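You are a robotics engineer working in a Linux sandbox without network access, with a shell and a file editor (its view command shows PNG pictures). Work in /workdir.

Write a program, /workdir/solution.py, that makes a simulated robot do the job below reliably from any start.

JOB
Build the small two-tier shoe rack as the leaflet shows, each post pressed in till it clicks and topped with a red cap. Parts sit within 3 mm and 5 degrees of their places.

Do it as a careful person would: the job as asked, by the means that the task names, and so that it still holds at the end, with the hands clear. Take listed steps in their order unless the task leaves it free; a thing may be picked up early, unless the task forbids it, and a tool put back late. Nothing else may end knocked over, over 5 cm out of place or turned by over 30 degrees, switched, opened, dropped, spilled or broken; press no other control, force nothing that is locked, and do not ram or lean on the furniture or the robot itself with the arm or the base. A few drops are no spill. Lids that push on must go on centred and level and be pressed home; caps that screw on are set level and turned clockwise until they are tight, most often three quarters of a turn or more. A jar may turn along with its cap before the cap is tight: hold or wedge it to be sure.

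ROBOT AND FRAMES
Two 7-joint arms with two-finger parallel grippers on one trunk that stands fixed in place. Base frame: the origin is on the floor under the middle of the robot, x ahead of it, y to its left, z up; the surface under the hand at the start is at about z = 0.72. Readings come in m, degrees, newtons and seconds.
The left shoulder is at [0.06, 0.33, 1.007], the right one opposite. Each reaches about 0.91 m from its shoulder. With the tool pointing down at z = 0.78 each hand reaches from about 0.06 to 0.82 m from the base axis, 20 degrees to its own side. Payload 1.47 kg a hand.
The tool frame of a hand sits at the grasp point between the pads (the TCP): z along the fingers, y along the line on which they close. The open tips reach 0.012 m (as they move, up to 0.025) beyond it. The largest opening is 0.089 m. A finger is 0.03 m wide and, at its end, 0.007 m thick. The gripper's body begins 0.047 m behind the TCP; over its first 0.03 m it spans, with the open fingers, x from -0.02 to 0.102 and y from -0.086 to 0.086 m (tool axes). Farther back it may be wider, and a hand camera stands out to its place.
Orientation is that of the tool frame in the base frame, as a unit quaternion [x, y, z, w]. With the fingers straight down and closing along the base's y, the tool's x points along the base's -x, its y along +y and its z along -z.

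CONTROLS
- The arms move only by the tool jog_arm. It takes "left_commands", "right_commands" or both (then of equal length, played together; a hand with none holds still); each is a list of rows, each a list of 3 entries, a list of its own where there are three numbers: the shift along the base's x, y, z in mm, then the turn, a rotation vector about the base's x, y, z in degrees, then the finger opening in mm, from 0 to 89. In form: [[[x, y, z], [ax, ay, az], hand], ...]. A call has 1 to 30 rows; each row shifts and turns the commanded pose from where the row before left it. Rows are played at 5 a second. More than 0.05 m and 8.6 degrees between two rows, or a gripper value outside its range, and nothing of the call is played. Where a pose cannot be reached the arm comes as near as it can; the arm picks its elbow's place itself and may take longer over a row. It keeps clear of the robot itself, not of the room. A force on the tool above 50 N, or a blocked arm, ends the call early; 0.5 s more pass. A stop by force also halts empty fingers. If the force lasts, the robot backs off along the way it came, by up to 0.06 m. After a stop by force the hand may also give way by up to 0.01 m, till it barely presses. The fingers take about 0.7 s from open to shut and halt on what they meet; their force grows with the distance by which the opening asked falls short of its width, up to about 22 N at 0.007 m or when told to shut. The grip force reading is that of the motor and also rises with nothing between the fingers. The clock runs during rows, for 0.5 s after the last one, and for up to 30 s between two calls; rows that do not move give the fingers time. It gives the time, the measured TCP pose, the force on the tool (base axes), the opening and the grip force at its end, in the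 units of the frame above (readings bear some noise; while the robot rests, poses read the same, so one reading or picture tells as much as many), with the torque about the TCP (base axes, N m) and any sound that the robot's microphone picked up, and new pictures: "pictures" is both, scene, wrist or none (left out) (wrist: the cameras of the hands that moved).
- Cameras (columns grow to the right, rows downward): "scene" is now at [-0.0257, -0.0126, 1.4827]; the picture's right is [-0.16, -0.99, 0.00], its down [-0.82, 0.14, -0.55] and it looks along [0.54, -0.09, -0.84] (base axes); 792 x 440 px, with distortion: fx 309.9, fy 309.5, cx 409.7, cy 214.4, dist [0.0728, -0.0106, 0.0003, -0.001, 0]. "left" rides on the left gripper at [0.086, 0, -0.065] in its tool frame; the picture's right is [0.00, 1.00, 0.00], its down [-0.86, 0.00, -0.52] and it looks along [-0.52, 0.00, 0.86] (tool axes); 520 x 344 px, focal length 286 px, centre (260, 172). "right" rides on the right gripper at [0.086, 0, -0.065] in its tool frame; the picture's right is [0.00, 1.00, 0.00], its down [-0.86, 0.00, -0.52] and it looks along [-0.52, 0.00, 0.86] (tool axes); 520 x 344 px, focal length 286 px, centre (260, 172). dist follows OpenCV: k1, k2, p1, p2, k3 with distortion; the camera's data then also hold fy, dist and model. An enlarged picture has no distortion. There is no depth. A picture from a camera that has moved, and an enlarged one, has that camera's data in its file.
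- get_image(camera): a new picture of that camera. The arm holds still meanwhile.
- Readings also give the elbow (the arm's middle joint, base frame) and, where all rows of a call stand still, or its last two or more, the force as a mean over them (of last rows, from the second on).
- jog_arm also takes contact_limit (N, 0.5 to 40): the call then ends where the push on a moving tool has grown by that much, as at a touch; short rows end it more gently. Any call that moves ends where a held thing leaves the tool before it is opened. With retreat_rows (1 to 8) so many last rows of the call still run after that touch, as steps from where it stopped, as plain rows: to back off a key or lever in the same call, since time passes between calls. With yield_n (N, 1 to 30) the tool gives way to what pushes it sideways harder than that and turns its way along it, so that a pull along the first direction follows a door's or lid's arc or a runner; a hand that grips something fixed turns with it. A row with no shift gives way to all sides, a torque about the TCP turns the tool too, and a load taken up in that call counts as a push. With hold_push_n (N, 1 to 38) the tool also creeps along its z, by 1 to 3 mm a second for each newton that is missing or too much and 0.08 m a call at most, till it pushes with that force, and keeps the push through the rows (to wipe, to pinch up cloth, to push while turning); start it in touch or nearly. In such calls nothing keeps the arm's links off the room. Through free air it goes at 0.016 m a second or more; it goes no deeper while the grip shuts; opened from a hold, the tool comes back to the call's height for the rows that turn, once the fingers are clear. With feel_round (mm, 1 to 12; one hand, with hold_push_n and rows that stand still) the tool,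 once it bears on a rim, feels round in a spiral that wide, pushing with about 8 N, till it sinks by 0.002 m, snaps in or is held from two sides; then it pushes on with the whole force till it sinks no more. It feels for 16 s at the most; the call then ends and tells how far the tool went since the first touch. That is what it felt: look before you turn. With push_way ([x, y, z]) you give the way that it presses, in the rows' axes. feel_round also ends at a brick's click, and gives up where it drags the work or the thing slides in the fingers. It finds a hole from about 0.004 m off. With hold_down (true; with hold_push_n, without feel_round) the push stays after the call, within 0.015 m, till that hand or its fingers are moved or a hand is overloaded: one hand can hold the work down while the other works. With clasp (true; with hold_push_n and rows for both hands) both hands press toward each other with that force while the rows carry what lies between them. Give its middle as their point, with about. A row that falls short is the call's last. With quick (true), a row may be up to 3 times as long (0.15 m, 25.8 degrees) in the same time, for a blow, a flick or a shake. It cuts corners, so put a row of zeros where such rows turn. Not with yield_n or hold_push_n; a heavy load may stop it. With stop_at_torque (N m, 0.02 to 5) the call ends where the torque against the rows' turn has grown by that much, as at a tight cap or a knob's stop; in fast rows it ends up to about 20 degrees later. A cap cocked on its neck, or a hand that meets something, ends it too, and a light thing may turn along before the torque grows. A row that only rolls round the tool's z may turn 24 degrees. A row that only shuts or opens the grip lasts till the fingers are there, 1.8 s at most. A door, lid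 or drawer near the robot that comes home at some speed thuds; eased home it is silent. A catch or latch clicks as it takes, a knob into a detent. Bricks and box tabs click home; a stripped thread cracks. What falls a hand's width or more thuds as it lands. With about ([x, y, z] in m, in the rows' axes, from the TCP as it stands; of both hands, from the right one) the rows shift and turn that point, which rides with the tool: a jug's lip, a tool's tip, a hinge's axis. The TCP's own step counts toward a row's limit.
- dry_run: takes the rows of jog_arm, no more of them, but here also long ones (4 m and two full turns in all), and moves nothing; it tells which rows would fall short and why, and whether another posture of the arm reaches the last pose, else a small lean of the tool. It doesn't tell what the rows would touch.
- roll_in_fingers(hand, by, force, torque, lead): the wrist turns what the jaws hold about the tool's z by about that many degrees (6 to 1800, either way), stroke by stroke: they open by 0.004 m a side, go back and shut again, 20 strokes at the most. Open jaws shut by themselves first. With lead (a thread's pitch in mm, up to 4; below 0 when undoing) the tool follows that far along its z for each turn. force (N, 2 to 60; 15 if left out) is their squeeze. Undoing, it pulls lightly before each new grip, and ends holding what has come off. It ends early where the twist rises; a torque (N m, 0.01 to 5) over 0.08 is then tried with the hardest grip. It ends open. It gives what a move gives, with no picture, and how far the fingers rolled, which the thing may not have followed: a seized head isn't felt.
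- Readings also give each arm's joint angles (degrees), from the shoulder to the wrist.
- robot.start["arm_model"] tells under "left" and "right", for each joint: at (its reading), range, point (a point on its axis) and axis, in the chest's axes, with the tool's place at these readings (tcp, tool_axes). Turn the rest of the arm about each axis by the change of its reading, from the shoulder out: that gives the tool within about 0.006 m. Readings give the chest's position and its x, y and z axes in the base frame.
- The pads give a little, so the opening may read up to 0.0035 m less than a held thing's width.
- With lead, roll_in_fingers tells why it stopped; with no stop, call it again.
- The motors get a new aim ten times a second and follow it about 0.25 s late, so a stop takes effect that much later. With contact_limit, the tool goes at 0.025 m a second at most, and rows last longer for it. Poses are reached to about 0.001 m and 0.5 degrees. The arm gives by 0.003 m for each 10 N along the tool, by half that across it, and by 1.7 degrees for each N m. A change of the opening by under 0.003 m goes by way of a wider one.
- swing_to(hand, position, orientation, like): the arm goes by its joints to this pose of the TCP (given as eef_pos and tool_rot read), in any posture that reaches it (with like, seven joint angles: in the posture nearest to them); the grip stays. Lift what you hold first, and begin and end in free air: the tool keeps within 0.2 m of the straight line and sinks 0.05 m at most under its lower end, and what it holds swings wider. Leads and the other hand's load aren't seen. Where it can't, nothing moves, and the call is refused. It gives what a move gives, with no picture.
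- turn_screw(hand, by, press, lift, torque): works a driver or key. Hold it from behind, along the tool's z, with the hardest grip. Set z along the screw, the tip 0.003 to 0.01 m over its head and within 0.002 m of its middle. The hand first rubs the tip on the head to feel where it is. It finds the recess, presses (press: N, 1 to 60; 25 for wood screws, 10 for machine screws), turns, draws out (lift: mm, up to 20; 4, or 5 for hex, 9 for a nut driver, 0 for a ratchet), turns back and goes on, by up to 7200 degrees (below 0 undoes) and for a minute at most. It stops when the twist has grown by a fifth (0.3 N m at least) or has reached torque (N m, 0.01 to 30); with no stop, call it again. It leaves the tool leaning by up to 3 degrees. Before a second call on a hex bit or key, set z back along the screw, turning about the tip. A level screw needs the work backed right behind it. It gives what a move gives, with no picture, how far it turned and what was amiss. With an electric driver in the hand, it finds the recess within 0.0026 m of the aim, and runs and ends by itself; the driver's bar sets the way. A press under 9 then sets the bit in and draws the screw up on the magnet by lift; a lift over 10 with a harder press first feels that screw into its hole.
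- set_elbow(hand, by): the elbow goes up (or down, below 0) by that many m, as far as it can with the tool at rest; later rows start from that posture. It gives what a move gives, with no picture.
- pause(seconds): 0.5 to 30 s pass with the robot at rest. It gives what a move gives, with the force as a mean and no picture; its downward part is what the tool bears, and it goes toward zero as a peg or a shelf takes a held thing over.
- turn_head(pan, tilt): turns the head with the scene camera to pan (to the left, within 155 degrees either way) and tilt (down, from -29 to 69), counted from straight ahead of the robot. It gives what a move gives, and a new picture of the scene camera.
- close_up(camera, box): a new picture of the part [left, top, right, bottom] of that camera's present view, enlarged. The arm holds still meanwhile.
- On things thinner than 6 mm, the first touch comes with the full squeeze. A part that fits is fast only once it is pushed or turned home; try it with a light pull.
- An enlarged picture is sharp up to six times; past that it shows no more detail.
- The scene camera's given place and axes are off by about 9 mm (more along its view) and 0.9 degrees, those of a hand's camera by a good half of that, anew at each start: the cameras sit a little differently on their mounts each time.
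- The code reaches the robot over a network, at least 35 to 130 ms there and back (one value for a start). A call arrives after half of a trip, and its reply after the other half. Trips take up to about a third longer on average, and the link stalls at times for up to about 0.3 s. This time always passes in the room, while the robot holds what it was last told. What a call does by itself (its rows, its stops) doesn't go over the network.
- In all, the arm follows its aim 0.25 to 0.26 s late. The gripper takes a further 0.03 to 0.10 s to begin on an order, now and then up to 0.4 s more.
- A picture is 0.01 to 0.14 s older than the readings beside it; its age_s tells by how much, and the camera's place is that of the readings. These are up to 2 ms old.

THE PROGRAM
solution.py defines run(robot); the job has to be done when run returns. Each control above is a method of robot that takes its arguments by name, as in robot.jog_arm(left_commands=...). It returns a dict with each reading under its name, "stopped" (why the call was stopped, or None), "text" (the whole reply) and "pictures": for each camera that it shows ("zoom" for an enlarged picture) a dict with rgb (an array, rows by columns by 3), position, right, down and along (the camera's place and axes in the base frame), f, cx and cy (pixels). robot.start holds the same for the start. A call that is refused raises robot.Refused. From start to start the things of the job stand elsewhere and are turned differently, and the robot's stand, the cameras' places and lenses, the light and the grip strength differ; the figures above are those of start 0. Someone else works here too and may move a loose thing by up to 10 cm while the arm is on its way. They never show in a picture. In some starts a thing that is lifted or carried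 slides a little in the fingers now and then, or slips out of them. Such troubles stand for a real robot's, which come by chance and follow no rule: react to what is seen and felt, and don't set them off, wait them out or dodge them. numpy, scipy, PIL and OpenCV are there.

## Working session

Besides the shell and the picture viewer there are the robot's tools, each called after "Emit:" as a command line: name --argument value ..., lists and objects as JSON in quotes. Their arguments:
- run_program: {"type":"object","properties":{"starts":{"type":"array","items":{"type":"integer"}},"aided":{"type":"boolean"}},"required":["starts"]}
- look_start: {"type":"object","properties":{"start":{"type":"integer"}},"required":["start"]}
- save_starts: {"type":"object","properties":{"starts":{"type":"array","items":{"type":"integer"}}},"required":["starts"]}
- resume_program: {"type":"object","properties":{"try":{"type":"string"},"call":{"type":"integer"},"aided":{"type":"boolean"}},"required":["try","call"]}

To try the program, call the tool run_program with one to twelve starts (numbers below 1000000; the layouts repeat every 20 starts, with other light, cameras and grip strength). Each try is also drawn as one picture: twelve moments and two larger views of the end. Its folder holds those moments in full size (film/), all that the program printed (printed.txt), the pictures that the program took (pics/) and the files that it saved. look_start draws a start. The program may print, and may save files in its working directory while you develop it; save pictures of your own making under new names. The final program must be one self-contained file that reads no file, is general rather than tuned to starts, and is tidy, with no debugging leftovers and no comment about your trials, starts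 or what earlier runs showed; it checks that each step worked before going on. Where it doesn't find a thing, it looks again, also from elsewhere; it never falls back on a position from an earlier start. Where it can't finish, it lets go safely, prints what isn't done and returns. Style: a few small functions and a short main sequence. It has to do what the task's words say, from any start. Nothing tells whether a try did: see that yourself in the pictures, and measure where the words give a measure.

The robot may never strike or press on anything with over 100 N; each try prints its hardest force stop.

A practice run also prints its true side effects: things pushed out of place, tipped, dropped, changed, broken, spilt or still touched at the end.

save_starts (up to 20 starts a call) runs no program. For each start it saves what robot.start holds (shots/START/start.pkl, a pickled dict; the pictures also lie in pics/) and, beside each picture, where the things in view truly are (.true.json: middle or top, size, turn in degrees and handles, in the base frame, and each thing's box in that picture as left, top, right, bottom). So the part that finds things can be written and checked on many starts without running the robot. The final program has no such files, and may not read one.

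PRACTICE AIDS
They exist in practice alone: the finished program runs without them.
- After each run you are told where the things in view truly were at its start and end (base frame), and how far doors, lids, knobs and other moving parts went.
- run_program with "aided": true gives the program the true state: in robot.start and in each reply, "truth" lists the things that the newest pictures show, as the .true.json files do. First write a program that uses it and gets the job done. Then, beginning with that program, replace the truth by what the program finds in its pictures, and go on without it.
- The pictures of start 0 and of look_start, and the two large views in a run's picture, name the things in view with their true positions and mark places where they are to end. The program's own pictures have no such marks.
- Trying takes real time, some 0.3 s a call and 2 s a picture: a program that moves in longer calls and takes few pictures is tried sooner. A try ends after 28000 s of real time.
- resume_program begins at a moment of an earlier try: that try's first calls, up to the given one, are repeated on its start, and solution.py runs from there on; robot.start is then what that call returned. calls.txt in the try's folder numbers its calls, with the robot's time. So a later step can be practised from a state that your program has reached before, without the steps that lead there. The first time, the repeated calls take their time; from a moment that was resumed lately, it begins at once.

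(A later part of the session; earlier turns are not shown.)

View /workdir/m.jpg

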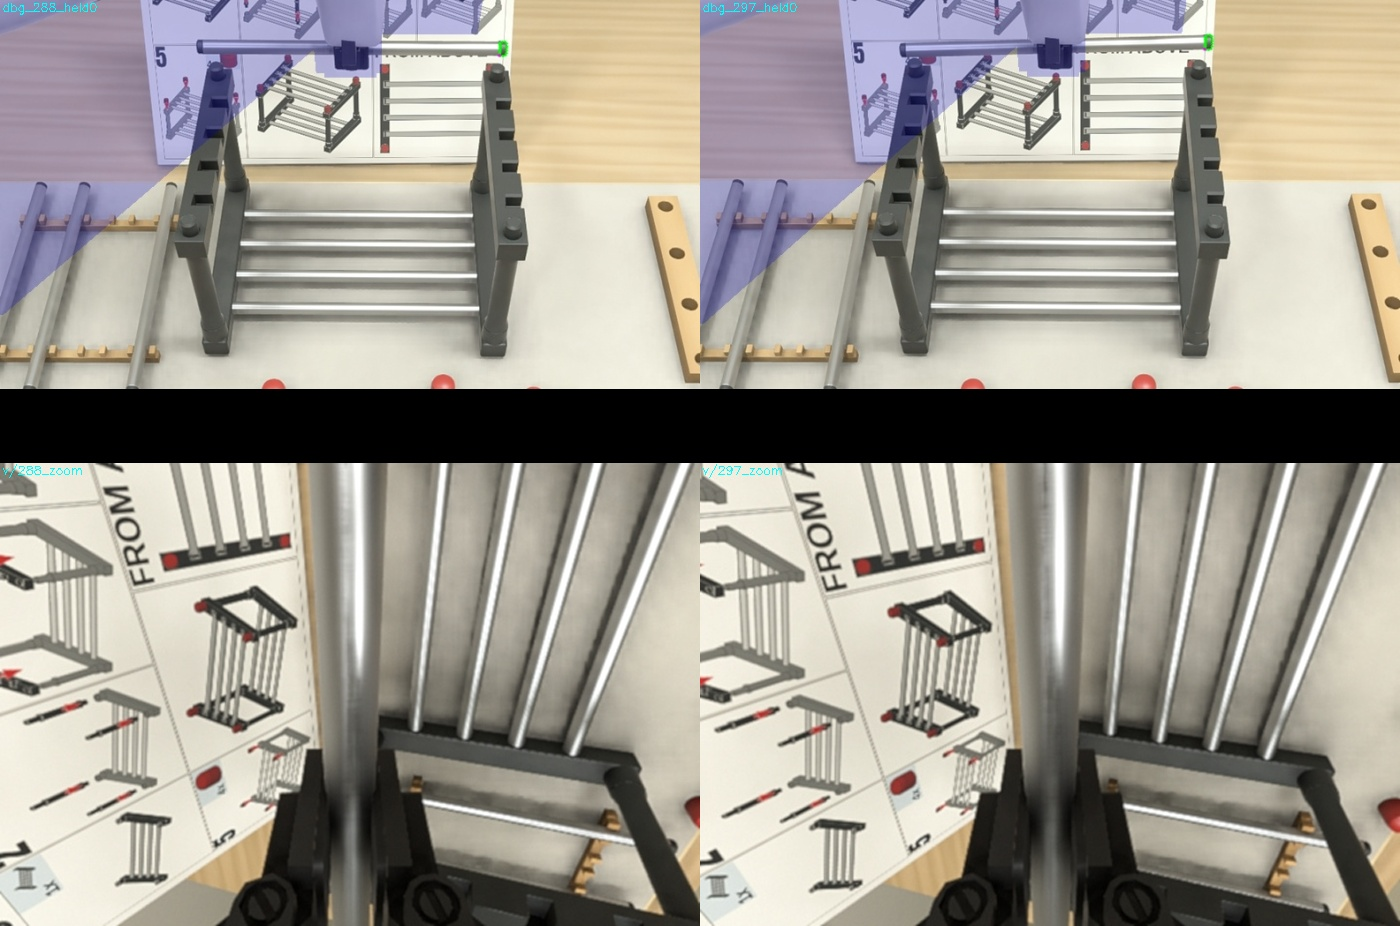

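```bash
cd /workdir && ls && wc -l src/*.py && cat build.sh && cat wrap.py && cat src/1_parts.py
```

```text
__pycache__
build.sh
cal0.pkl
dev.py
e1.py
ed.py
geo.py
geo2.py
geo3.py
lay.py
lg.sh
m.jpg
m.png
mont.py
off.py
pics
pr.sh
rack.py
runs
shots
show.py
solution.py
src
start0
t1.py
t2.py
t3.py
t4.py
t5.py
t6.py
t7.py
vis0.py
wrap.py
  214 src/1_parts.py
  345 src/2_vision.py
  190 src/3_arms.py
  184 src/4_bench.py
  185 src/5_plan.py
  374 src/6_job.py
 1492 total
#!/bin/bash
# build.sh [dev|final]
cd /workdir; cat src/[1-6]_*.py > rack.py
if [ "$1" = final ]; then cp rack.py solution.py; else cat > solution.py <<'F'
import sys; sys.path.insert(0,'/workdir')
from wrap import run
F
fi
python3 -c "import ast;ast.parse(open('rack.py').read())"
"""Development wrapper: logs calls, estimates against the truth, and overlays."""
import pickle,time,traceback,os,numpy as np,cv2,rack
from rack import *
OUT=None; CALLS=[]; TRUTH={}; N=[0]; T=[0]; DIR='.'; B=[None]; LAST={}
KIND={k.name:k for k in STEPS}
def log(*a):
    OUT.write(f'{N[0]:3d} {T[0]:4.0f} '+' '.join(str(x) for x in a)+'\n'); OUT.flush()
def state(b):
    c=b.bench
    return dict(rack=c.rack,origin=c.origin,leaflet=c.leaflet,built=[(k.name,s) for k,s in c.built],loose=[(p.kind.name,p.pose.copy()) for p in c.loose],mounts=dict(b.rig.mounts),
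                load=b.load and (b.load[0].kind.name,b.load[1].copy()),asked=[h.asked for h in b.rig.hands])
def restore(b,s):
    c=b.bench; c.rack,c.origin,c.leaflet=s['rack'],s['origin'],s['leaflet']; c.built=[(KIND[k],i) for k,i in s['built']]; c.loose=[Part(KIND[k],p) for k,p in s['loose']]; b.rig.mounts=s['mounts']
    b.load=s['load'] and (Part(KIND[s['load'][0]],pose()),s['load'][1])
    for h,a in zip(b.rig.hands,s['asked']): h.asked=a
def slim(r):
    r=dict(r); P={}
    for k,v in (r.get('pictures') or {}).items():
        os.makedirs(f'{DIR}/v',exist_ok=True); cv2.imwrite(f'{DIR}/v/{N[0]:03d}_{k}.jpg',v['rgb'][...,::-1],[1,97,cv2.IMWRITE_JPEG_SAMPLING_FACTOR,cv2.IMWRITE_JPEG_SAMPLING_FACTOR_444]); P[k]={a:b for a,b in v.items() if a!='rgb'}
    r['pictures']=P; return r
class Proxy:
    def __init__(s,robot): s.r=robot; s.start=robot.start; s.Refused=robot.Refused; CALLS.append(('start',{},slim(robot.start),None))
    def __getattr__(s,name):
        def f(**k):
            st=B[0] and state(B[0])
            try: r=getattr(s.r,name)(**k)
            except s.Refused as e: N[0]+=1; log('  REFUSED',name,str(e)[:200]); CALLS.append((name,k,{},st)); raise
            N[0]+=1; T[0]=r.get('time',T[0]); CALLS.append((name,k,slim(r),st))
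            if r.get('pictures') and 'truth' in r: TRUTH['t']=r['truth']
            odd=[l for l in r['text'].split('\n') if l and not l.startswith(('left_','right_','left joints','right joints','time','chest','head')) and 'has an f' not in l and 'as much as was asked' not in l and l!='heard: snap' and 'since the first touch' not in l]
            if odd: log('  !',name,' | '.join(odd)[:230])
            if N[0]%50==0: pickle.dump(CALLS,open(f'{DIR}/calls.pkl','wb'))
            return r
        return f
def mm(v): return np.round(np.array(v)*1000,1).tolist()
def err(name,T):
    L=[t for t in TRUTH.get('t',[]) if name in t['name']]
    if not L: return ''
    t=min(L,key=lambda t:norm(np.array(t['centre'])-T[:3,3])); d=T[:3,3]-t['centre']+((0,0,.021) if name=='tier' else 0*Z)
    return f"err{mm(d)}"+(f" y{t['yaw']:.0f}" if name in('rail','rod') else '')+(f" t{t['tilt']}" if t['tilt'] and name!='rod' else '')
def desc(T):
    el=np.degrees(np.arcsin(np.clip(T[2,0],-1,1)))
    return f'{np.round(T[:3,3]*1000).astype(int).tolist()}'+(f' az{np.degrees(np.arctan2(T[1,0],T[0,0])):.1f}' if abs(el)<80 else '')+f' el{el:.0f}'
def tool(T): return f'yaw{(np.degrees(np.arctan2(-T[0,1],T[1,1])))%360:.0f} tilt{np.degrees(np.arcsin(T[2,0])):.0f}'+(f' roll{np.degrees(np.arcsin(T[2,1])):.0f}' if abs(T[2,1])>.05 else '')
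def J(h): return 'J'+str(np.round(h.reading('joint angles')).astype(int).tolist()).replace(' ','')
def draw(items,v,g=.7):
    im=(255*(v.rgb[...,::-1]/255.)**g).astype(np.uint8).copy(); im[v.covered>0]=im[v.covered>0]*.75+(50,0,0)
    for shape,T in items:
        seen=inv(v.pose)@T; e=match_edges(shape,v,seen,.002); ok=(abs(e.misfit(v,seen))<np.maximum(.0008,e.scale))&(e.strength>0)
        for p,o in zip(v.pixels(apply(seen,e.points)),ok): cv2.circle(im,tuple(np.round(p*16).astype(int)),14,(0,255,0) if o else (255,0,255),-1,cv2.LINE_AA,4)
    return im
def save(tag,items,views):
    for k,v in enumerate(views): cv2.imwrite(f'{DIR}/dbg_{N[0]:03d}_{tag}{k}.jpg',draw(items,v))
def hook(owner,name,after=None,before=None,always=None):
    f=getattr(owner,name)
    def g(*a,**k):
        if before: before(*a,**k)
        try: r=f(*a,**k)
        except Setback:
            if always: always(*a,**k)
            raise
        if after: after(r,*a,**k)
        return r
    setattr(owner,name,g)
def install():
    Kind.__repr__=lambda k:k.name; Shape.__repr__=lambda k:"shape"; np.set_printoptions(legacy="1.25",suppress=True)
    hook(View,'__init__',lambda r,v,p,m:setattr(v,'rgb',p['rgb']))
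    hook(Builder,'__init__',lambda r,b,*a:B.__setitem__(0,b))
    hook(rack,'support',lambda r,shape,frame,views,among=None,*a:among or LAST.update(s=r,shape=shape,frame=frame,views=views))
    hook(Setback,'__init__',lambda r,s,m:log('SETBACK',m))
    def cal(r,b,views,ms,*a):
        if len(ms)>1 or r<.65: log('  cal',f'{r:.2f}',mm(b.rack[:3,3]),desc(b.rack),err('tier',b.rack),{c[0]:mm(b.rig.mounts[c][:3,3]) for c in ms} if len(ms)>1 else ''); save('cal',[(b.rack_shape(),b.rack)],views)
    hook(Bench,'calibrate',cal)
    hook(Bench,'find_leaflet',lambda r,b,v:support(LEAFLET,b.leaflet,[v])>.8 or log('  leaflet',desc(b.leaflet),f"{LAST['s']:.2f}"))
    def sur0(b,v): LAST['loose']=list(b.loose)
    def sur(r,b,v,*a):
        f=lambda p:f"{p.kind.name}{np.round(p.pose[:2,3]*1000).astype(int).tolist()}".replace(' ','')+(f'{np.degrees(np.arctan2(p.pose[1,0],p.pose[0,0])):.0f}' if p.kind is RAIL else '')
        log('survey',v.camera,*['+'+f(p) for p in b.loose if p not in LAST['loose']],*['-'+f(p) for p in LAST['loose'] if p not in b.loose],'missing',[b.missing(k) for k in STEPS])
        v.cluttered=v.mask([]); save('survey',[(p.shape,p.pose) for p in b.loose],[v])
    hook(Bench,'survey',sur,sur0)
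    def ch(r,b,k,s,parts): LAST['choice']=f"{k.name} {s} {r[0].hand.side} {r[0].cost:.2f} {desc(r[0].part.pose)} {tool(r[0].grasp)} {'' if r[1] is None else 'via '+desc(r[1])}"
    hook(Builder,'choose',ch)
    hook(rack,'refit',lambda r,p,views,*a:len(views)>1 and LAST.update(lv=views))
    def ex0(b,p):
        q=p.part; v=LAST.get('lv',[]); LAST['seen']=f"look {support(q.shape,q.pose,v):.2f} {err(q.kind.name,q.pose)}"; save('look',[(q.shape,q.pose)],v)
    hook(Builder,'examine',lambda r,b,p:ex0(b,p),None,lambda b,p:(ex0(b,p),log('  ',LAST['choice'],LAST['seen'])))
    hook(Builder,'pick',lambda r,b,p:log('  picked',LAST['last'],p.hand.reading('opening'),J(p.hand)),lambda b,p:log('PICK',LAST['choice'],LAST['seen']))
    def ml0(b,h): LAST['grip']=b.load[1].copy()
    def ml(r,b,h):
        if not b.load: return
        p=b.load[0]; g=inv(h.pose)@p.pose; v=LAST['views']
        log('  held',*[f'{support(p.kind.shape,p.pose,[x]):.2f}' for x in v],'slid',mm(g[:3,3]-LAST['grip'][:3,3]),f"{turn_between(LAST['grip'],g)[1]:.1f}",err(p.kind.name,p.pose),tool(h.pose),J(h))
        save('held',[(p.kind.shape,p.pose)],v)
    hook(Builder,'measure_load',ml,ml0,lambda b,h:ml(0,b,h))
    hook(Hand,'lower',lambda r,h,d,force,step:r or log('    touch',mm(h.pose[2,3]),force))
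    def mv(r,h,*t,**k):
        if not r or distance(h.pose,t[-1])>.004: log('    short',h.side,mm(h.pose[:3,3]-t[-1][:3,3]),f'{norm(turn_between(h.pose,t[-1])):.1f}',J(h))
    hook(Hand,'move',mv)
    hook(Builder,'pressed_home',lambda r,b,h,k,t:LAST.update(pr=f"{r} {mm(h.pose[:3,3]-t[:3,3])} F{h.reading('contact_force').tolist()}") or r or log('  pressed',LAST['pr']))
    def sd(r,b,k,s,views):
        if len(views)==1: LAST.setdefault('rev',[]).append(f'{k.name[:2]}{r:.2f}'); return
        log('  set',LAST.pop('pr',''),'conf',f"{r:.2f}",err(k.name,b.rack@k.seats[s]),'rack',mm(b.rack[:2,3]-b.origin[:2,3])); save('conf',[(k.shape,LAST['frame'])],LAST['views'])
    hook(Bench,'seated',sd)
    hook(Builder,'review',lambda r,b:log('review',*[x for x in LAST.pop('rev',[]) if float(x[2:])<.7]))
    def fr(r,b,views):
        e=err('tier',b.rack)
        if r<.75 or (e and max(map(abs,eval(e.split(']')[0][3:]+']')[:2]))>1.6): log('  follow',f'{r:.2f}',e); save('fol',[(b.rack_shape(),b.rack)],views)
    hook(Bench,'follow_rack',fr)
    hook(Hand,'press',lambda r,h,f,**k:LAST.get('z',0)-h.pose[2,3]>.003 and log('    pressed on',mm(LAST['z']-h.pose[2,3]),k),lambda h,f,**k:LAST.update(z=h.pose[2,3]))
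    def st(r,b,h,p):
        LAST['last']='' if p.kind is ROD else f"last {LAST['s']:.2f}"
        if p.kind is not ROD: save('last',[(p.shape,LAST['frame'])],LAST['views'])
    hook(Builder,'still_there',st)
def run(robot,main=None):
    global OUT
    OUT=open(f'{DIR}/log.txt','w'); install(); t=time.time(); c=time.process_time()
    try: (main or rack.run)(Proxy(robot))
    except Exception: log(traceback.format_exc()[-1500:]); print('CRASH')
    finally:
        log('END real',round(time.time()-t),'cpu',round(time.process_time()-c)); pickle.dump(CALLS,open(f'{DIR}/calls.pkl','wb'))
"""Builds the two-tier shoe rack in the leaflet's order: posts, rails, rods, caps.

Parts are found by fitting their outlines to the pictures. Each is looked at before it is
taken, measured again in the fingers, lowered gently into its place and then checked.
Lengths are in metres, angles in degrees, and a pose is a 4 x 4 matrix.
"""
from dataclasses import dataclass, field
from functools import cached_property
from itertools import product

import cv2
import numpy as np
from numpy.linalg import inv, norm
from scipy import ndimage
from scipy.spatial.transform import Rotation


class Setback(Exception):
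    """A step went wrong in a way that a fresh look and another try may mend."""


# ---------------------------------------------------------------- geometry

X, Y, Z = np.eye(3)


def pose(position=(0, 0, 0), turn=(0, 0, 0)):
    frame = np.eye(4)
    frame[:3, :3] = Rotation.from_rotvec(turn, degrees=True).as_matrix()
    frame[:3, 3] = position
    return frame


def pose_of_axes(position, *axes):
    frame = pose(position)
    frame[:3, :3] = Rotation.from_matrix(np.column_stack(axes)).as_matrix()
    return frame


def apply(frame, points):
    return np.asarray(points) @ np.swapaxes(frame[..., :3, :3], -1, -2) + frame[..., None, :3, 3]


def shifted(frame, shift):
    moved = frame.copy()
    moved[..., :3, 3] += shift
    return moved


def turn_between(start, end):
    return Rotation.from_matrix(end[:3, :3] @ start[:3, :3].T).as_rotvec(degrees=True)


def distance(one, other):
    return norm(one[:3, 3] - other[:3, 3])


def unit(vectors):
    return vectors / np.maximum(norm(vectors, axis=-1, keepdims=True), 1e-9)


def dot(a, b):
    return (a * b).sum(-1)


def box(xs, ys, zs):
    return np.array(list(product(xs, ys, zs)), float)


def chain(start, end, radius, step=0.012):
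    """A row of balls, each as (x, y, z, radius)."""
    centres = np.linspace(start, end, int(norm(np.subtract(end, start)) / step) + 2)
    return np.column_stack([centres, np.full(len(centres), radius)])


def ring(count=24):
    angles = np.linspace(0, 2 * np.pi, count, endpoint=False)
    return np.outer(np.cos(angles), Y) + np.outer(np.sin(angles), Z)


def lathe(*profile):
    """The corners of a body of revolution about x, from (x, radius) pairs."""
    return np.vstack([x * X + radius * ring() for x, radius in profile])


# ---------------------------------------------------------------- the parts


@dataclass(eq=False)
class Shape:
    """What a camera sees of a thing."""
    pieces: list                                # convex bodies whose outline shows
    blanks: list = field(default_factory=list)  # convex bodies that only hide
    marks: list = field(default_factory=list)   # edges on its faces: (point, tangent, facing)
    colour: str = "dark"


@dataclass(eq=False)
class Kind:
    """A kind of part. Its long axis is x, about its middle."""
    name: str
    shape: Shape
    half: float       # half its length
    radius: float
    width: float      # where it is gripped
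    opening: float    # of the fingers, before and after
    pinch: float      # where along x it is gripped
    depth: float      # how far the fingertips go down past that point
    slack: float      # how much less will do where they meet something
    engage: float     # how far it slides into its place
    push: float       # the force that sets it home, N
    heights: tuple    # of its middle over the board as it rests: as delivered, then elsewhere
    seats: list       # its places, in the lower tier's frame
    round: bool = True


@dataclass(eq=False)
class Part:
    kind: Kind
    pose: np.ndarray

    @property
    def stands(self):
        return abs(self.pose[2, 0]) > 0.9

    @property
    def shape(self):
        return STANDING_POST if self.kind is POST and self.stands else self.kind.shape

    def bodies(self):
        return [apply(self.pose, body) for body in self.shape.pieces + self.shape.blanks]

    def spine(self):
        """Its two ends and its middle."""
        return apply(self.pose, np.outer((-1, 0, 1), self.kind.half * X))

    def balls(self):
        reach = self.kind.half - self.kind.radius / 2
        return chain(*apply(self.pose, [-reach * X, reach * X]), self.kind.radius)


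UPRIGHT = pose(turn=-90 * Y)
HALF_TURN = pose(turn=180 * Z)
CORNERS = [(0.105, 0.14), (-0.105, 0.14), (0.105, -0.14), (-0.105, -0.14)]
NOTCHES = (0.066, 0.022, -0.022, -0.066)
NOTCH_HALF = 0.0086
ROD_STEEL = 0.1365  # half the length of a rod between its black tips


def tier_shape():
    """The lower tier, about the point on the board under its middle."""
    bar = np.vstack([box((-0.116, 0.116), (-0.0108, 0.0108), (0.024,)),
                     box((-0.115, 0.115), (-0.01, 0.01), (0.0012,)),
                     box((-0.1177, 0.1177), (-0.0108, 0.0108), (0.004, 0.0222)),
                     box((-0.116, 0.116), (-0.0126, 0.0126), (0.004, 0.0222))])
    socket = apply(UPRIGHT, lathe((0.022, 0.0127), (0.0413, 0.0127), (0.042, 0.012)))
    return Shape([bar + y * Y for y in (-0.14, 0.14)] + [socket + (x, y, 0) for x, y in CORNERS],
                 [box((x - 0.006, x + 0.006), (-0.128, 0.128), (0.007, 0.019)) for x in NOTCHES])


def post_shape():
    return Shape([lathe((-0.0815, 0.0054), (-0.0795, 0.0074), (-0.0645, 0.0074)),
                  lathe((-0.0645, 0.0114), (-0.0615, 0.0114), (-0.053, 0.0096)),
                  lathe((-0.053, 0.0096), (0.0405, 0.0096)),
                  lathe((0.039, 0.0096), (0.042, 0.0114), (0.0455, 0.0114)),
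                  lathe((0.0455, 0.0074), (0.0795, 0.0074), (0.0815, 0.0054))])


def rail_shape():
    """A rail with its notches on top, open towards +y."""
    ends = sorted([-0.118, 0.118] + [x + s * NOTCH_HALF for x in NOTCHES for s in (-1, 1)])
    side, top, chamfer = 0.0131, 0.0105, 0.002
    pieces = [box((ends[0], ends[-1]), (-side, side), (-top, -0.003)),
              box((ends[0], ends[-1]), (-side, -0.003), (-top, top))]
    pieces += [box(ends[i:i + 2], (-side, side), (-top, top)) for i in range(0, 10, 2)]
    marks = [((x + s * (NOTCH_HALF - chamfer), y, top - chamfer), s * Y, (-s, 0, 0.1))
             for x in NOTCHES for s in (-1, 1) for y in np.linspace(0.004, 0.0115, 6)]
    return Shape(pieces, marks=marks)


def rod_shape():
    """A steel rod, known by its two black tips."""
    tips = [lathe((s * ROD_STEEL, 0.0063), (s * 0.1417, 0.0063), (s * 0.1427, 0.0053)) for s in (-1, 1)]
    marks = [(s * ROD_STEEL * X + 0.0062 * out, np.cross(out, -s * X), out)
             for s in (-1, 1) for out in ring(32)]
    return Shape(tips, [lathe((-ROD_STEEL, 0.0061), (ROD_STEEL, 0.0061))], marks)


def cap_shape():
    """A cap, open towards -x."""
    return Shape([lathe((-0.0116, 0.0119), (0.0046, 0.0117), (0.0084, 0.0103), (0.0113, 0.001))],
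                 colour="red")


TIER = tier_shape()
STANDING_POST = Shape(post_shape().pieces[1:])  # its foot is down a hole
LEAFLET = Shape([box((0, 0.002), (-0.21, 0.21), (0, 0.297))], colour="pale")
POST = Kind("post", post_shape(), half=0.0815, radius=0.0114, width=0.0148, opening=0.036,
            pinch=0.0625, depth=0.015, slack=0.009, engage=0.017, push=9,
            heights=(0.0825, 0.0114, 0.0004),
            seats=[pose((x, y, 0.1065)) @ UPRIGHT for x, y in CORNERS])
RAIL = Kind("rail", rail_shape(), half=0.118, radius=0.013, width=0.026, opening=0.032,
            pinch=0, depth=0.009, slack=0.012, engage=0.036, push=7,
            heights=(0.0108, -0.0002), round=False,
            seats=[pose((0, 0.14, 0.163), 180 * Z), pose((0, -0.14, 0.163))])
ROD = Kind("rod", rod_shape(), half=0.1427, radius=0.0063, width=0.0122, opening=0.026,
           pinch=0, depth=0.013, slack=0.009, engage=0.014, push=5,
           heights=(0.016, 0.0063, -0.0047),
           seats=[pose((x, 0, 0.1663), 90 * Z) for x in NOTCHES])
CAP = Kind("cap", cap_shape(), half=0.0116, radius=0.012, width=0.0236, opening=0.036,
           pinch=0, depth=0.0095, slack=0.006, engage=0.014, push=10,
           heights=(0.0116, 0.0006),
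           seats=[pose((x, y, 0.1855)) @ UPRIGHT for x, y in CORNERS])
STEPS = (POST, RAIL, ROD, CAP)
```

```bash
cd /workdir && cat src/2_*.py
```

```text
# ---------------------------------------------------------------- fitting outlines to pictures

EDGE_NOISE = 0.0004


class View:
    """An undistorted picture, its camera's pose, and what spoils parts of it."""

    def __init__(self, picture, mount):
        rgb = picture["rgb"].astype(np.float32)
        self.light = {"dark": cv2.GaussianBlur(rgb.mean(2), (0, 0), 0.8),
                      "red": cv2.GaussianBlur(100 - 100 * redness(rgb), (0, 0), 0.8),
                      "pale": cv2.GaussianBlur(255 - rgb[..., 2], (0, 0), 0.8)}
        self.colourful = np.ptp(rgb, axis=2) > 0.28 * rgb.max(2) + 10
        self.size = np.array(rgb.shape[1::-1])
        self.focal = picture["f"]
        self.centre = np.array([picture["cx"], picture["cy"]]) - 0.5
        self.given = camera_pose(picture)
        self.pose = self.given @ mount
        self.covered = self.mask([])    # by the robot
        self.cluttered = self.mask([])  # by other parts

    def pixels(self, points):
        """Where points of the camera's frame show."""
        return self.centre + self.focal * points[..., :2] / np.maximum(points[..., 2:], 0.01)

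    def project(self, points):
        return self.pixels((points - self.pose[:3, 3]) @ self.pose[:3, :3])

    def point_at(self, pixel, height):
        ray = self.pose[:3, :3] @ np.append((pixel - self.centre) / self.focal, 1)
        return self.pose[:3, 3] + ray * (height - self.pose[2, 3]) / ray[2]

    def mask(self, outlines, grow=0):
        mask = np.zeros(self.size[::-1], np.uint8)
        for corners in outlines:
            hull = cv2.convexHull(np.clip(corners * 16, -1e7, 1e7).astype(np.int32))
            cv2.fillConvexPoly(mask, hull, 1, shift=4)
        return cv2.dilate(mask, np.ones((2 * grow + 1,) * 2, np.uint8))

    def shows(self, points):
        """Whether these points lie in the picture with nothing known in the way."""
        return not sample(self.covered | self.cluttered, self.project(points), 1).any()

    def mask_of(self, bodies, grow=2):
        ahead = [b for b in bodies if ((b - self.pose[:3, 3]) @ self.pose[:3, 2]).max() > 0.01]
        return self.mask([self.project(body) for body in ahead], grow)

    @cached_property
    def darkness(self):
        """How much darker each spot is than the ground around it, from 0 to 1."""
        width = int(0.09 * self.focal / (self.pose[2, 3] - 0.7)) | 1
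        grey = self.light["dark"] + 1
        ground = cv2.morphologyEx(grey, cv2.MORPH_CLOSE, np.ones((width, width), np.uint8))
        return 1 - grey / ground

    @cached_property
    def edge_maps(self):
        """For each of 16 directions, how steeply the picture turns lighter that way near by."""
        down, right = np.gradient(np.log(self.light["dark"] + 15))
        steep, angle = np.hypot(down, right), np.arctan2(down, right)
        width = 2 * round(0.0025 * self.focal / (self.pose[2, 3] - 0.65)) + 1
        return np.array([cv2.dilate(steep * (np.cos(angle - way) > 0.94), np.ones((width, width)))
                         for way in np.arange(16) * np.pi / 8])


def camera_pose(picture):
    return pose_of_axes(picture["position"], picture["right"], picture["down"], picture["along"])


def redness(rgb):
    red, green, blue = np.moveaxis(rgb, -1, 0)
    return (red - np.maximum(green, blue)) / (red + 12)


def sample(image, pixels, outside=0, order=0):
    return ndimage.map_coordinates(image, [pixels[..., 1], pixels[..., 0]], order=order,
                                   cval=outside)


def hull_samples(corners, pixels, spacing=3):
    """Evenly spaced points on a convex body's outline, with their outward normals."""
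    first = cv2.convexHull(pixels.astype(np.float32), returnPoints=False)[:, 0]
    second = np.roll(first, -1)
    sides = pixels[second] - pixels[first]
    run = np.append(0, np.cumsum(norm(sides, axis=1)))
    spacing = max(spacing, run[-1] / 400)
    steps = np.arange(spacing / 2, run[-1], spacing)
    k = np.searchsorted(run, steps) - 1
    share = ((steps - run[k]) / np.diff(run)[k])[:, None]
    points = corners[first[k]] * (1 - share) + corners[second[k]] * share
    return points, unit(sides[k, ::-1] * (1, -1))


def visible_edges(shape, view, seen):
    """The shape's points on edges that should show, normals to the light side, which are marks."""
    def shows(points):
        return view.pixels(apply(seen, points))

    points, normals = map(np.vstack, zip(*[hull_samples(p, shows(p)) for p in shape.pieces]))
    spoilt = view.mask([shows(body) for body in shape.pieces + shape.blanks])
    if shape.colour == "dark":
        spoilt |= view.cluttered
    free = sample(spoilt, shows(points) + 2.5 * normals, 1) == 0
    points, normals = points[free], normals[free]
    is_mark = np.zeros(len(points), bool)
    if shape.marks:
        at, tangent, facing = np.swapaxes(np.array(shape.marks, float), 0, 1)
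        front = dot(unit(facing), unit(inv(seen)[:3, 3] - at)) > 0.2
        along = unit(shows(at + 1e-4 * tangent) - shows(at))
        points = np.vstack([points, at[front]])
        normals = np.vstack([normals, along[front, ::-1] * (-1, 1)])
        is_mark = np.append(is_mark, np.ones(front.sum(), bool))
    pixels = shows(points)
    inside = (pixels > 4).all(1) & (pixels < view.size - 5).all(1)
    keep = inside & (sample(view.covered, pixels, 1) == 0)
    return points[keep], normals[keep], is_mark[keep]


@dataclass
class Edges:
    """Points of a shape and the picture's edges that were matched to them."""
    points: np.ndarray
    normals: np.ndarray
    pixels: np.ndarray
    scale: np.ndarray     # metres a pixel
    strength: np.ndarray  # of the step in brightness; 0 where there is none
    is_mark: np.ndarray

    def misfit(self, view, seen):
        return dot(view.pixels(apply(seen, self.points)) - self.pixels, self.normals) * self.scale


def match_edges(shape, view, seen, reach):
    """Finds, within reach of each edge of the shape, the best step from dark to light."""
    points, normals, is_mark = visible_edges(shape, view, seen)
    placed = apply(seen, points)
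    pixels, scale = view.pixels(placed), placed[:, 2] / view.focal
    span = np.clip(reach / np.median(scale), 2.5, 80) if len(points) else 2.5
    offsets = np.arange(-span - 1.5, span + 1.6, 0.5)
    lines = pixels[:, None] + offsets[:, None] * normals[:, None]
    profile = sample(view.light[shape.colour], lines, np.nan, order=1)
    slope = np.nan_to_num((profile[:, 3:] - profile[:, :-3]) / (profile[:, 3:] + 15))
    offsets = (offsets[3:] + offsets[:-3]) / 2
    peak = (slope[:, 1:-1] >= slope[:, :-2]) & (slope[:, 1:-1] >= slope[:, 2:])
    merit = peak * slope[:, 1:-1] * np.exp(-0.5 * (offsets[1:-1] / span) ** 2)
    rows, k = np.arange(len(points)), merit.argmax(1) + 1
    rise = np.nan_to_num(profile[:, 3:] - profile[:, :-3])
    a, b, c = (rise[rows, k + i] for i in (-1, 0, 1))
    offset = offsets[k] + 0.25 * np.clip((a - c) / np.minimum(a - 2 * b + c, -1e-6), -4, 4)
    strength = np.where(merit[rows, k - 1] > 0.035, slope[rows, k], 0)
    return Edges(points, normals, pixels + offset[:, None] * normals, scale, strength, is_mark)


def align(shape, views, model, slack, reaches):
    """Finds the unknowns for which model(unknowns), the shape's pose in each camera, fits best."""
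    values, ones = np.zeros(len(slack)), np.eye(len(slack))
    for reach in reaches:
        found = [match_edges(shape, view, seen, reach)
                 for view, seen in zip(views, model(values * slack))]
        worth = np.concatenate([(e.strength > 0) * min(1, 40 / max(len(e.scale), 1)) for e in found])

        def misfits(guess):
            return np.concatenate([edges.misfit(view, seen) for edges, view, seen
                                   in zip(found, views, model(guess * slack))]) / EDGE_NOISE

        for _ in range(3):
            now = misfits(values)
            slopes = np.array([(misfits(values + 1e-3 * one) - now) / 1e-3 for one in ones])
            weighted = slopes * worth / (1 + (now * EDGE_NOISE * 4 / reach) ** 2)
            values = values - np.linalg.solve(weighted @ slopes.T + ones, weighted @ now + values)
    return values * slack


def support(shape, frame, views, among=None, clear=0.05):
    """The share of the shape's visible edges, or of those picked, that the pictures bear out."""
    agree = []
    for view in views:
        seen = inv(view.pose) @ frame
        edges = match_edges(shape, view, seen, 0.002)
        close = abs(edges.misfit(view, seen)) < np.maximum(0.0008, edges.scale)
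        score = close * np.minimum(edges.strength / clear, 1)
        agree += list(score[among(edges)] if among else score)
    return sum(agree) / max(len(agree), 6 if among else 12)


def nudge(values):
    return pose(values[:3], values[3:6])


def fit(shape, start, views, slack, axes=None, reaches=(0.008, 0.004, 0.002, 0.0012)):
    """Refines a pose. The slack is three shifts and three turns, in the given axes."""
    axes = pose(start[:3, 3]) if axes is None else axes
    held, cameras = inv(axes) @ start, [inv(view.pose) @ axes for view in views]

    def model(values):
        moved = nudge(values) @ held
        return [camera @ moved for camera in cameras]

    return axes @ nudge(align(shape, views, model, np.array(slack), reaches)) @ held


def best_fit(shape, starts, views, slack, enough=0.8, **options):
    """Fits from one start after another until one is good. Gives the best pose and its support."""
    best = None, -1
    for start in starts:
        frame = fit(shape, start, views, slack, **options)
        best = max(best, (frame, support(shape, frame, views)), key=lambda found: found[1])
        if best[1] >= enough:
            break
    return best


# ---------------------------------------------------------------- searching pictures


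def grid(middle, half_x, half_y, height, step=0.003):
    xs, ys = (np.arange(-half, half, step) for half in (half_x, half_y))
    return box(xs + middle[0], ys + middle[1], (height,))


def edge_score(view, points, tangent, outward, clear=0.14):
    """For each row of points, how clearly the picture turns lighter outward across it, 0 to 1."""
    pixels = view.project(points)
    step, out = (view.project(points + 1e-3 * way[:, None]) - pixels for way in (tangent, outward))
    normal = step[..., ::-1] * (1, -1)
    normal *= np.sign(dot(normal, out))[..., None]
    way = np.round(np.arctan2(normal[..., 1], normal[..., 0]) * 8 / np.pi) % 16
    steep = ndimage.map_coordinates(view.edge_maps, [way, pixels[..., 1], pixels[..., 0]], order=0)
    return np.minimum(steep / clear, 1).mean(1)


def stick_scores(kind, view, middles, stance):
    """How well the picture's edges show the flanks and the ends of sticks with these middles."""
    corners = np.vstack(Part(kind, shifted(stance, -stance[:3, 3])).bodies())
    axis, sight = np.tile(stance[:3, 0], (len(middles), 1)), middles - view.pose[:3, 3]
    side = unit(np.cross(axis, sight))
    tip, facing = unit(np.cross(sight, side)), np.cross(axis, side)
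    along = np.outer(np.linspace(-0.8, 0.8, 12), kind.half * axis[0])

    def line(out, sign):
        points = middles + out * side * (out * side @ corners.T).max(1, keepdims=True)
        return edge_score(view, points[:, None] + along, axis, sign * side,
                          0.07 if kind is ROD else 0.14)

    def end(outward):
        corner = corners[(outward @ corners.T).argmax(1)]
        points = middles + corner - dot(corner, side)[:, None] * side
        return edge_score(view, points[:, None], side, outward)

    ends = [end(tip), end(-tip)]
    if kind is not ROD:
        return (line(1, 1) + line(-1, -1)) / 2, np.mean(ends, axis=0)
    # On shiny steel any two edges count that run all along it, and so do the tips' inner ends.
    lines = np.sort([line(out, sign) for out in (-1, 0, 1) for sign in (1, -1)], axis=0)
    ends += [edge_score(view, (middles + s * ROD_STEEL * axis + kind.radius * facing)[:, None],
                        side, -s * axis) for s in (1, -1)]
    return lines[-2:].mean(0), np.mean(ends, axis=0)


def stick_guesses(kind, view, middles, stances, count):
    """The likeliest poses of a stick with dark ends, from its possible middles and orientations."""
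    dark = np.uint8((view.darkness > 0.3) & (view.covered == 0) & (view.cluttered == 0))
    scored = []
    for stance in stances:
        spots, axis = middles, stance[:3, 0]
        for end in (1, -1):
            tips = spots + end * (kind.half - 0.003) * axis + 0.006 * (1 - axis[2]) * Z
            spots = spots[sample(dark, view.project(tips)) > 0]
        if len(spots):
            flanks, ends = stick_scores(kind, view, spots, stance)
            scores = flanks * ends if kind is ROD else 0.8 * flanks + 0.2 * ends
            scored += [(scores[k], shifted(stance, spots[k])) for k in np.flatnonzero(scores > 0.45)]
    guesses = []
    for _, frame in sorted(scored, key=lambda entry: -entry[0]):
        if all(distance(frame, other) > 0.02 for other in guesses):
            guesses.append(frame)
        if len(guesses) == count:
            break
    return guesses


def belief(part, view):
    """How sure it is that a part fitted to a view is real; over 0.5 it is taken to be."""
    kind, share = part.kind, support(part.shape, part.pose, [view])
    if kind is CAP:
        return share + 0.1
    if kind is ROD:
        return share * stick_scores(ROD, view, part.pose[None, :3, 3], part.pose)[0][0] - 0.1
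    inside = view.mask_of(part.bodies(), 0) > 0
    shown = inside & (view.covered == 0) & (view.cluttered == 0)
    if (shown.sum() <= 0.5 * inside.sum() or np.percentile(view.darkness[shown], 25) < 0.2
            or view.colourful[shown].mean() > 0.5):
        return 0
    return min(share, support(part.shape, part.pose, [view],
                              lambda edges: abs(edges.points[:, 0]) > 0.75 * kind.half))


def red_guesses(view, height):
    """The middles of red blobs of a cap's size."""
    red = (view.light["red"] < 58) & (view.covered == 0)
    _, _, stats, centres = cv2.connectedComponentsWithStats(red.astype(np.uint8))
    spots = []
    for (_, _, width, tall, area), centre in zip(stats[1:], centres[1:]):
        spot = view.point_at(centre, height)
        size = np.sqrt(area) * ((spot - view.pose[:3, 3]) @ view.pose[:3, 2]) / view.focal
        if 0.009 < size < 0.042 and area > 0.3 * max(width, tall) ** 2:
            spots.append(spot)
    return spots


def cap_end_agrees(frame, view):
    """Whether the end of a cap that faces the camera shows a dark bore just if it should."""
    facing = frame[:3, 0] @ unit(view.pose[:3, 3] - frame[:3, 3])
    bore, rim = (np.median(sample(view.light["dark"], view.project(apply(frame, lathe((x, radius))))))
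                 for x, radius in [(np.sign(facing) * CAP.half, r) for r in (0.005, 0.0095)])
    return abs(facing) < 0.3 or (bore < 0.7 * rim) == (facing < 0)


def refit(part, views, board):
    """The loose part as these views show it, and its support. It takes two to tell its height."""
    kind, frames, stereo = part.kind, [part.pose], len(views) > 1

    def fitted(start, rise):
        lean, turn = (0.3, 0.1) if Part(kind, start).stands else (1.5, 4 if kind is not CAP else 20)
        return fit(part.shape, start, views, (0.01, 0.01, rise, lean, lean, turn))

    def merit(frame):
        if kind is CAP:
            return (support(kind.shape, frame, views) + 0.03 * frame[2, 0]
                    + 0.25 * sum(cap_end_agrees(frame, view) for view in views))
        return support(part.shape, frame, views, lambda edges: edges.is_mark, 0.15)

    if kind is RAIL:
        frames.append(part.pose @ HALF_TURN)
    if kind is CAP and stereo:
        stances = [UPRIGHT, inv(UPRIGHT)] + [pose(turn=yaw * Z) for yaw in range(0, 360, 30)]
        frames = [shifted(stance, part.pose[:3, 3]) for stance in stances]
    frame = max((fitted(start, 0.01 if stereo else 0.0002) for start in frames), key=merit)
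    drop = min((frame[2, 3] - board - height for height in kind.heights), key=abs)
    if stereo and abs(drop) < 0.002:
        frame = fitted(shifted(frame, -drop * Z), 0.0002)
    return Part(kind, frame), support(part.shape, frame, views)
```

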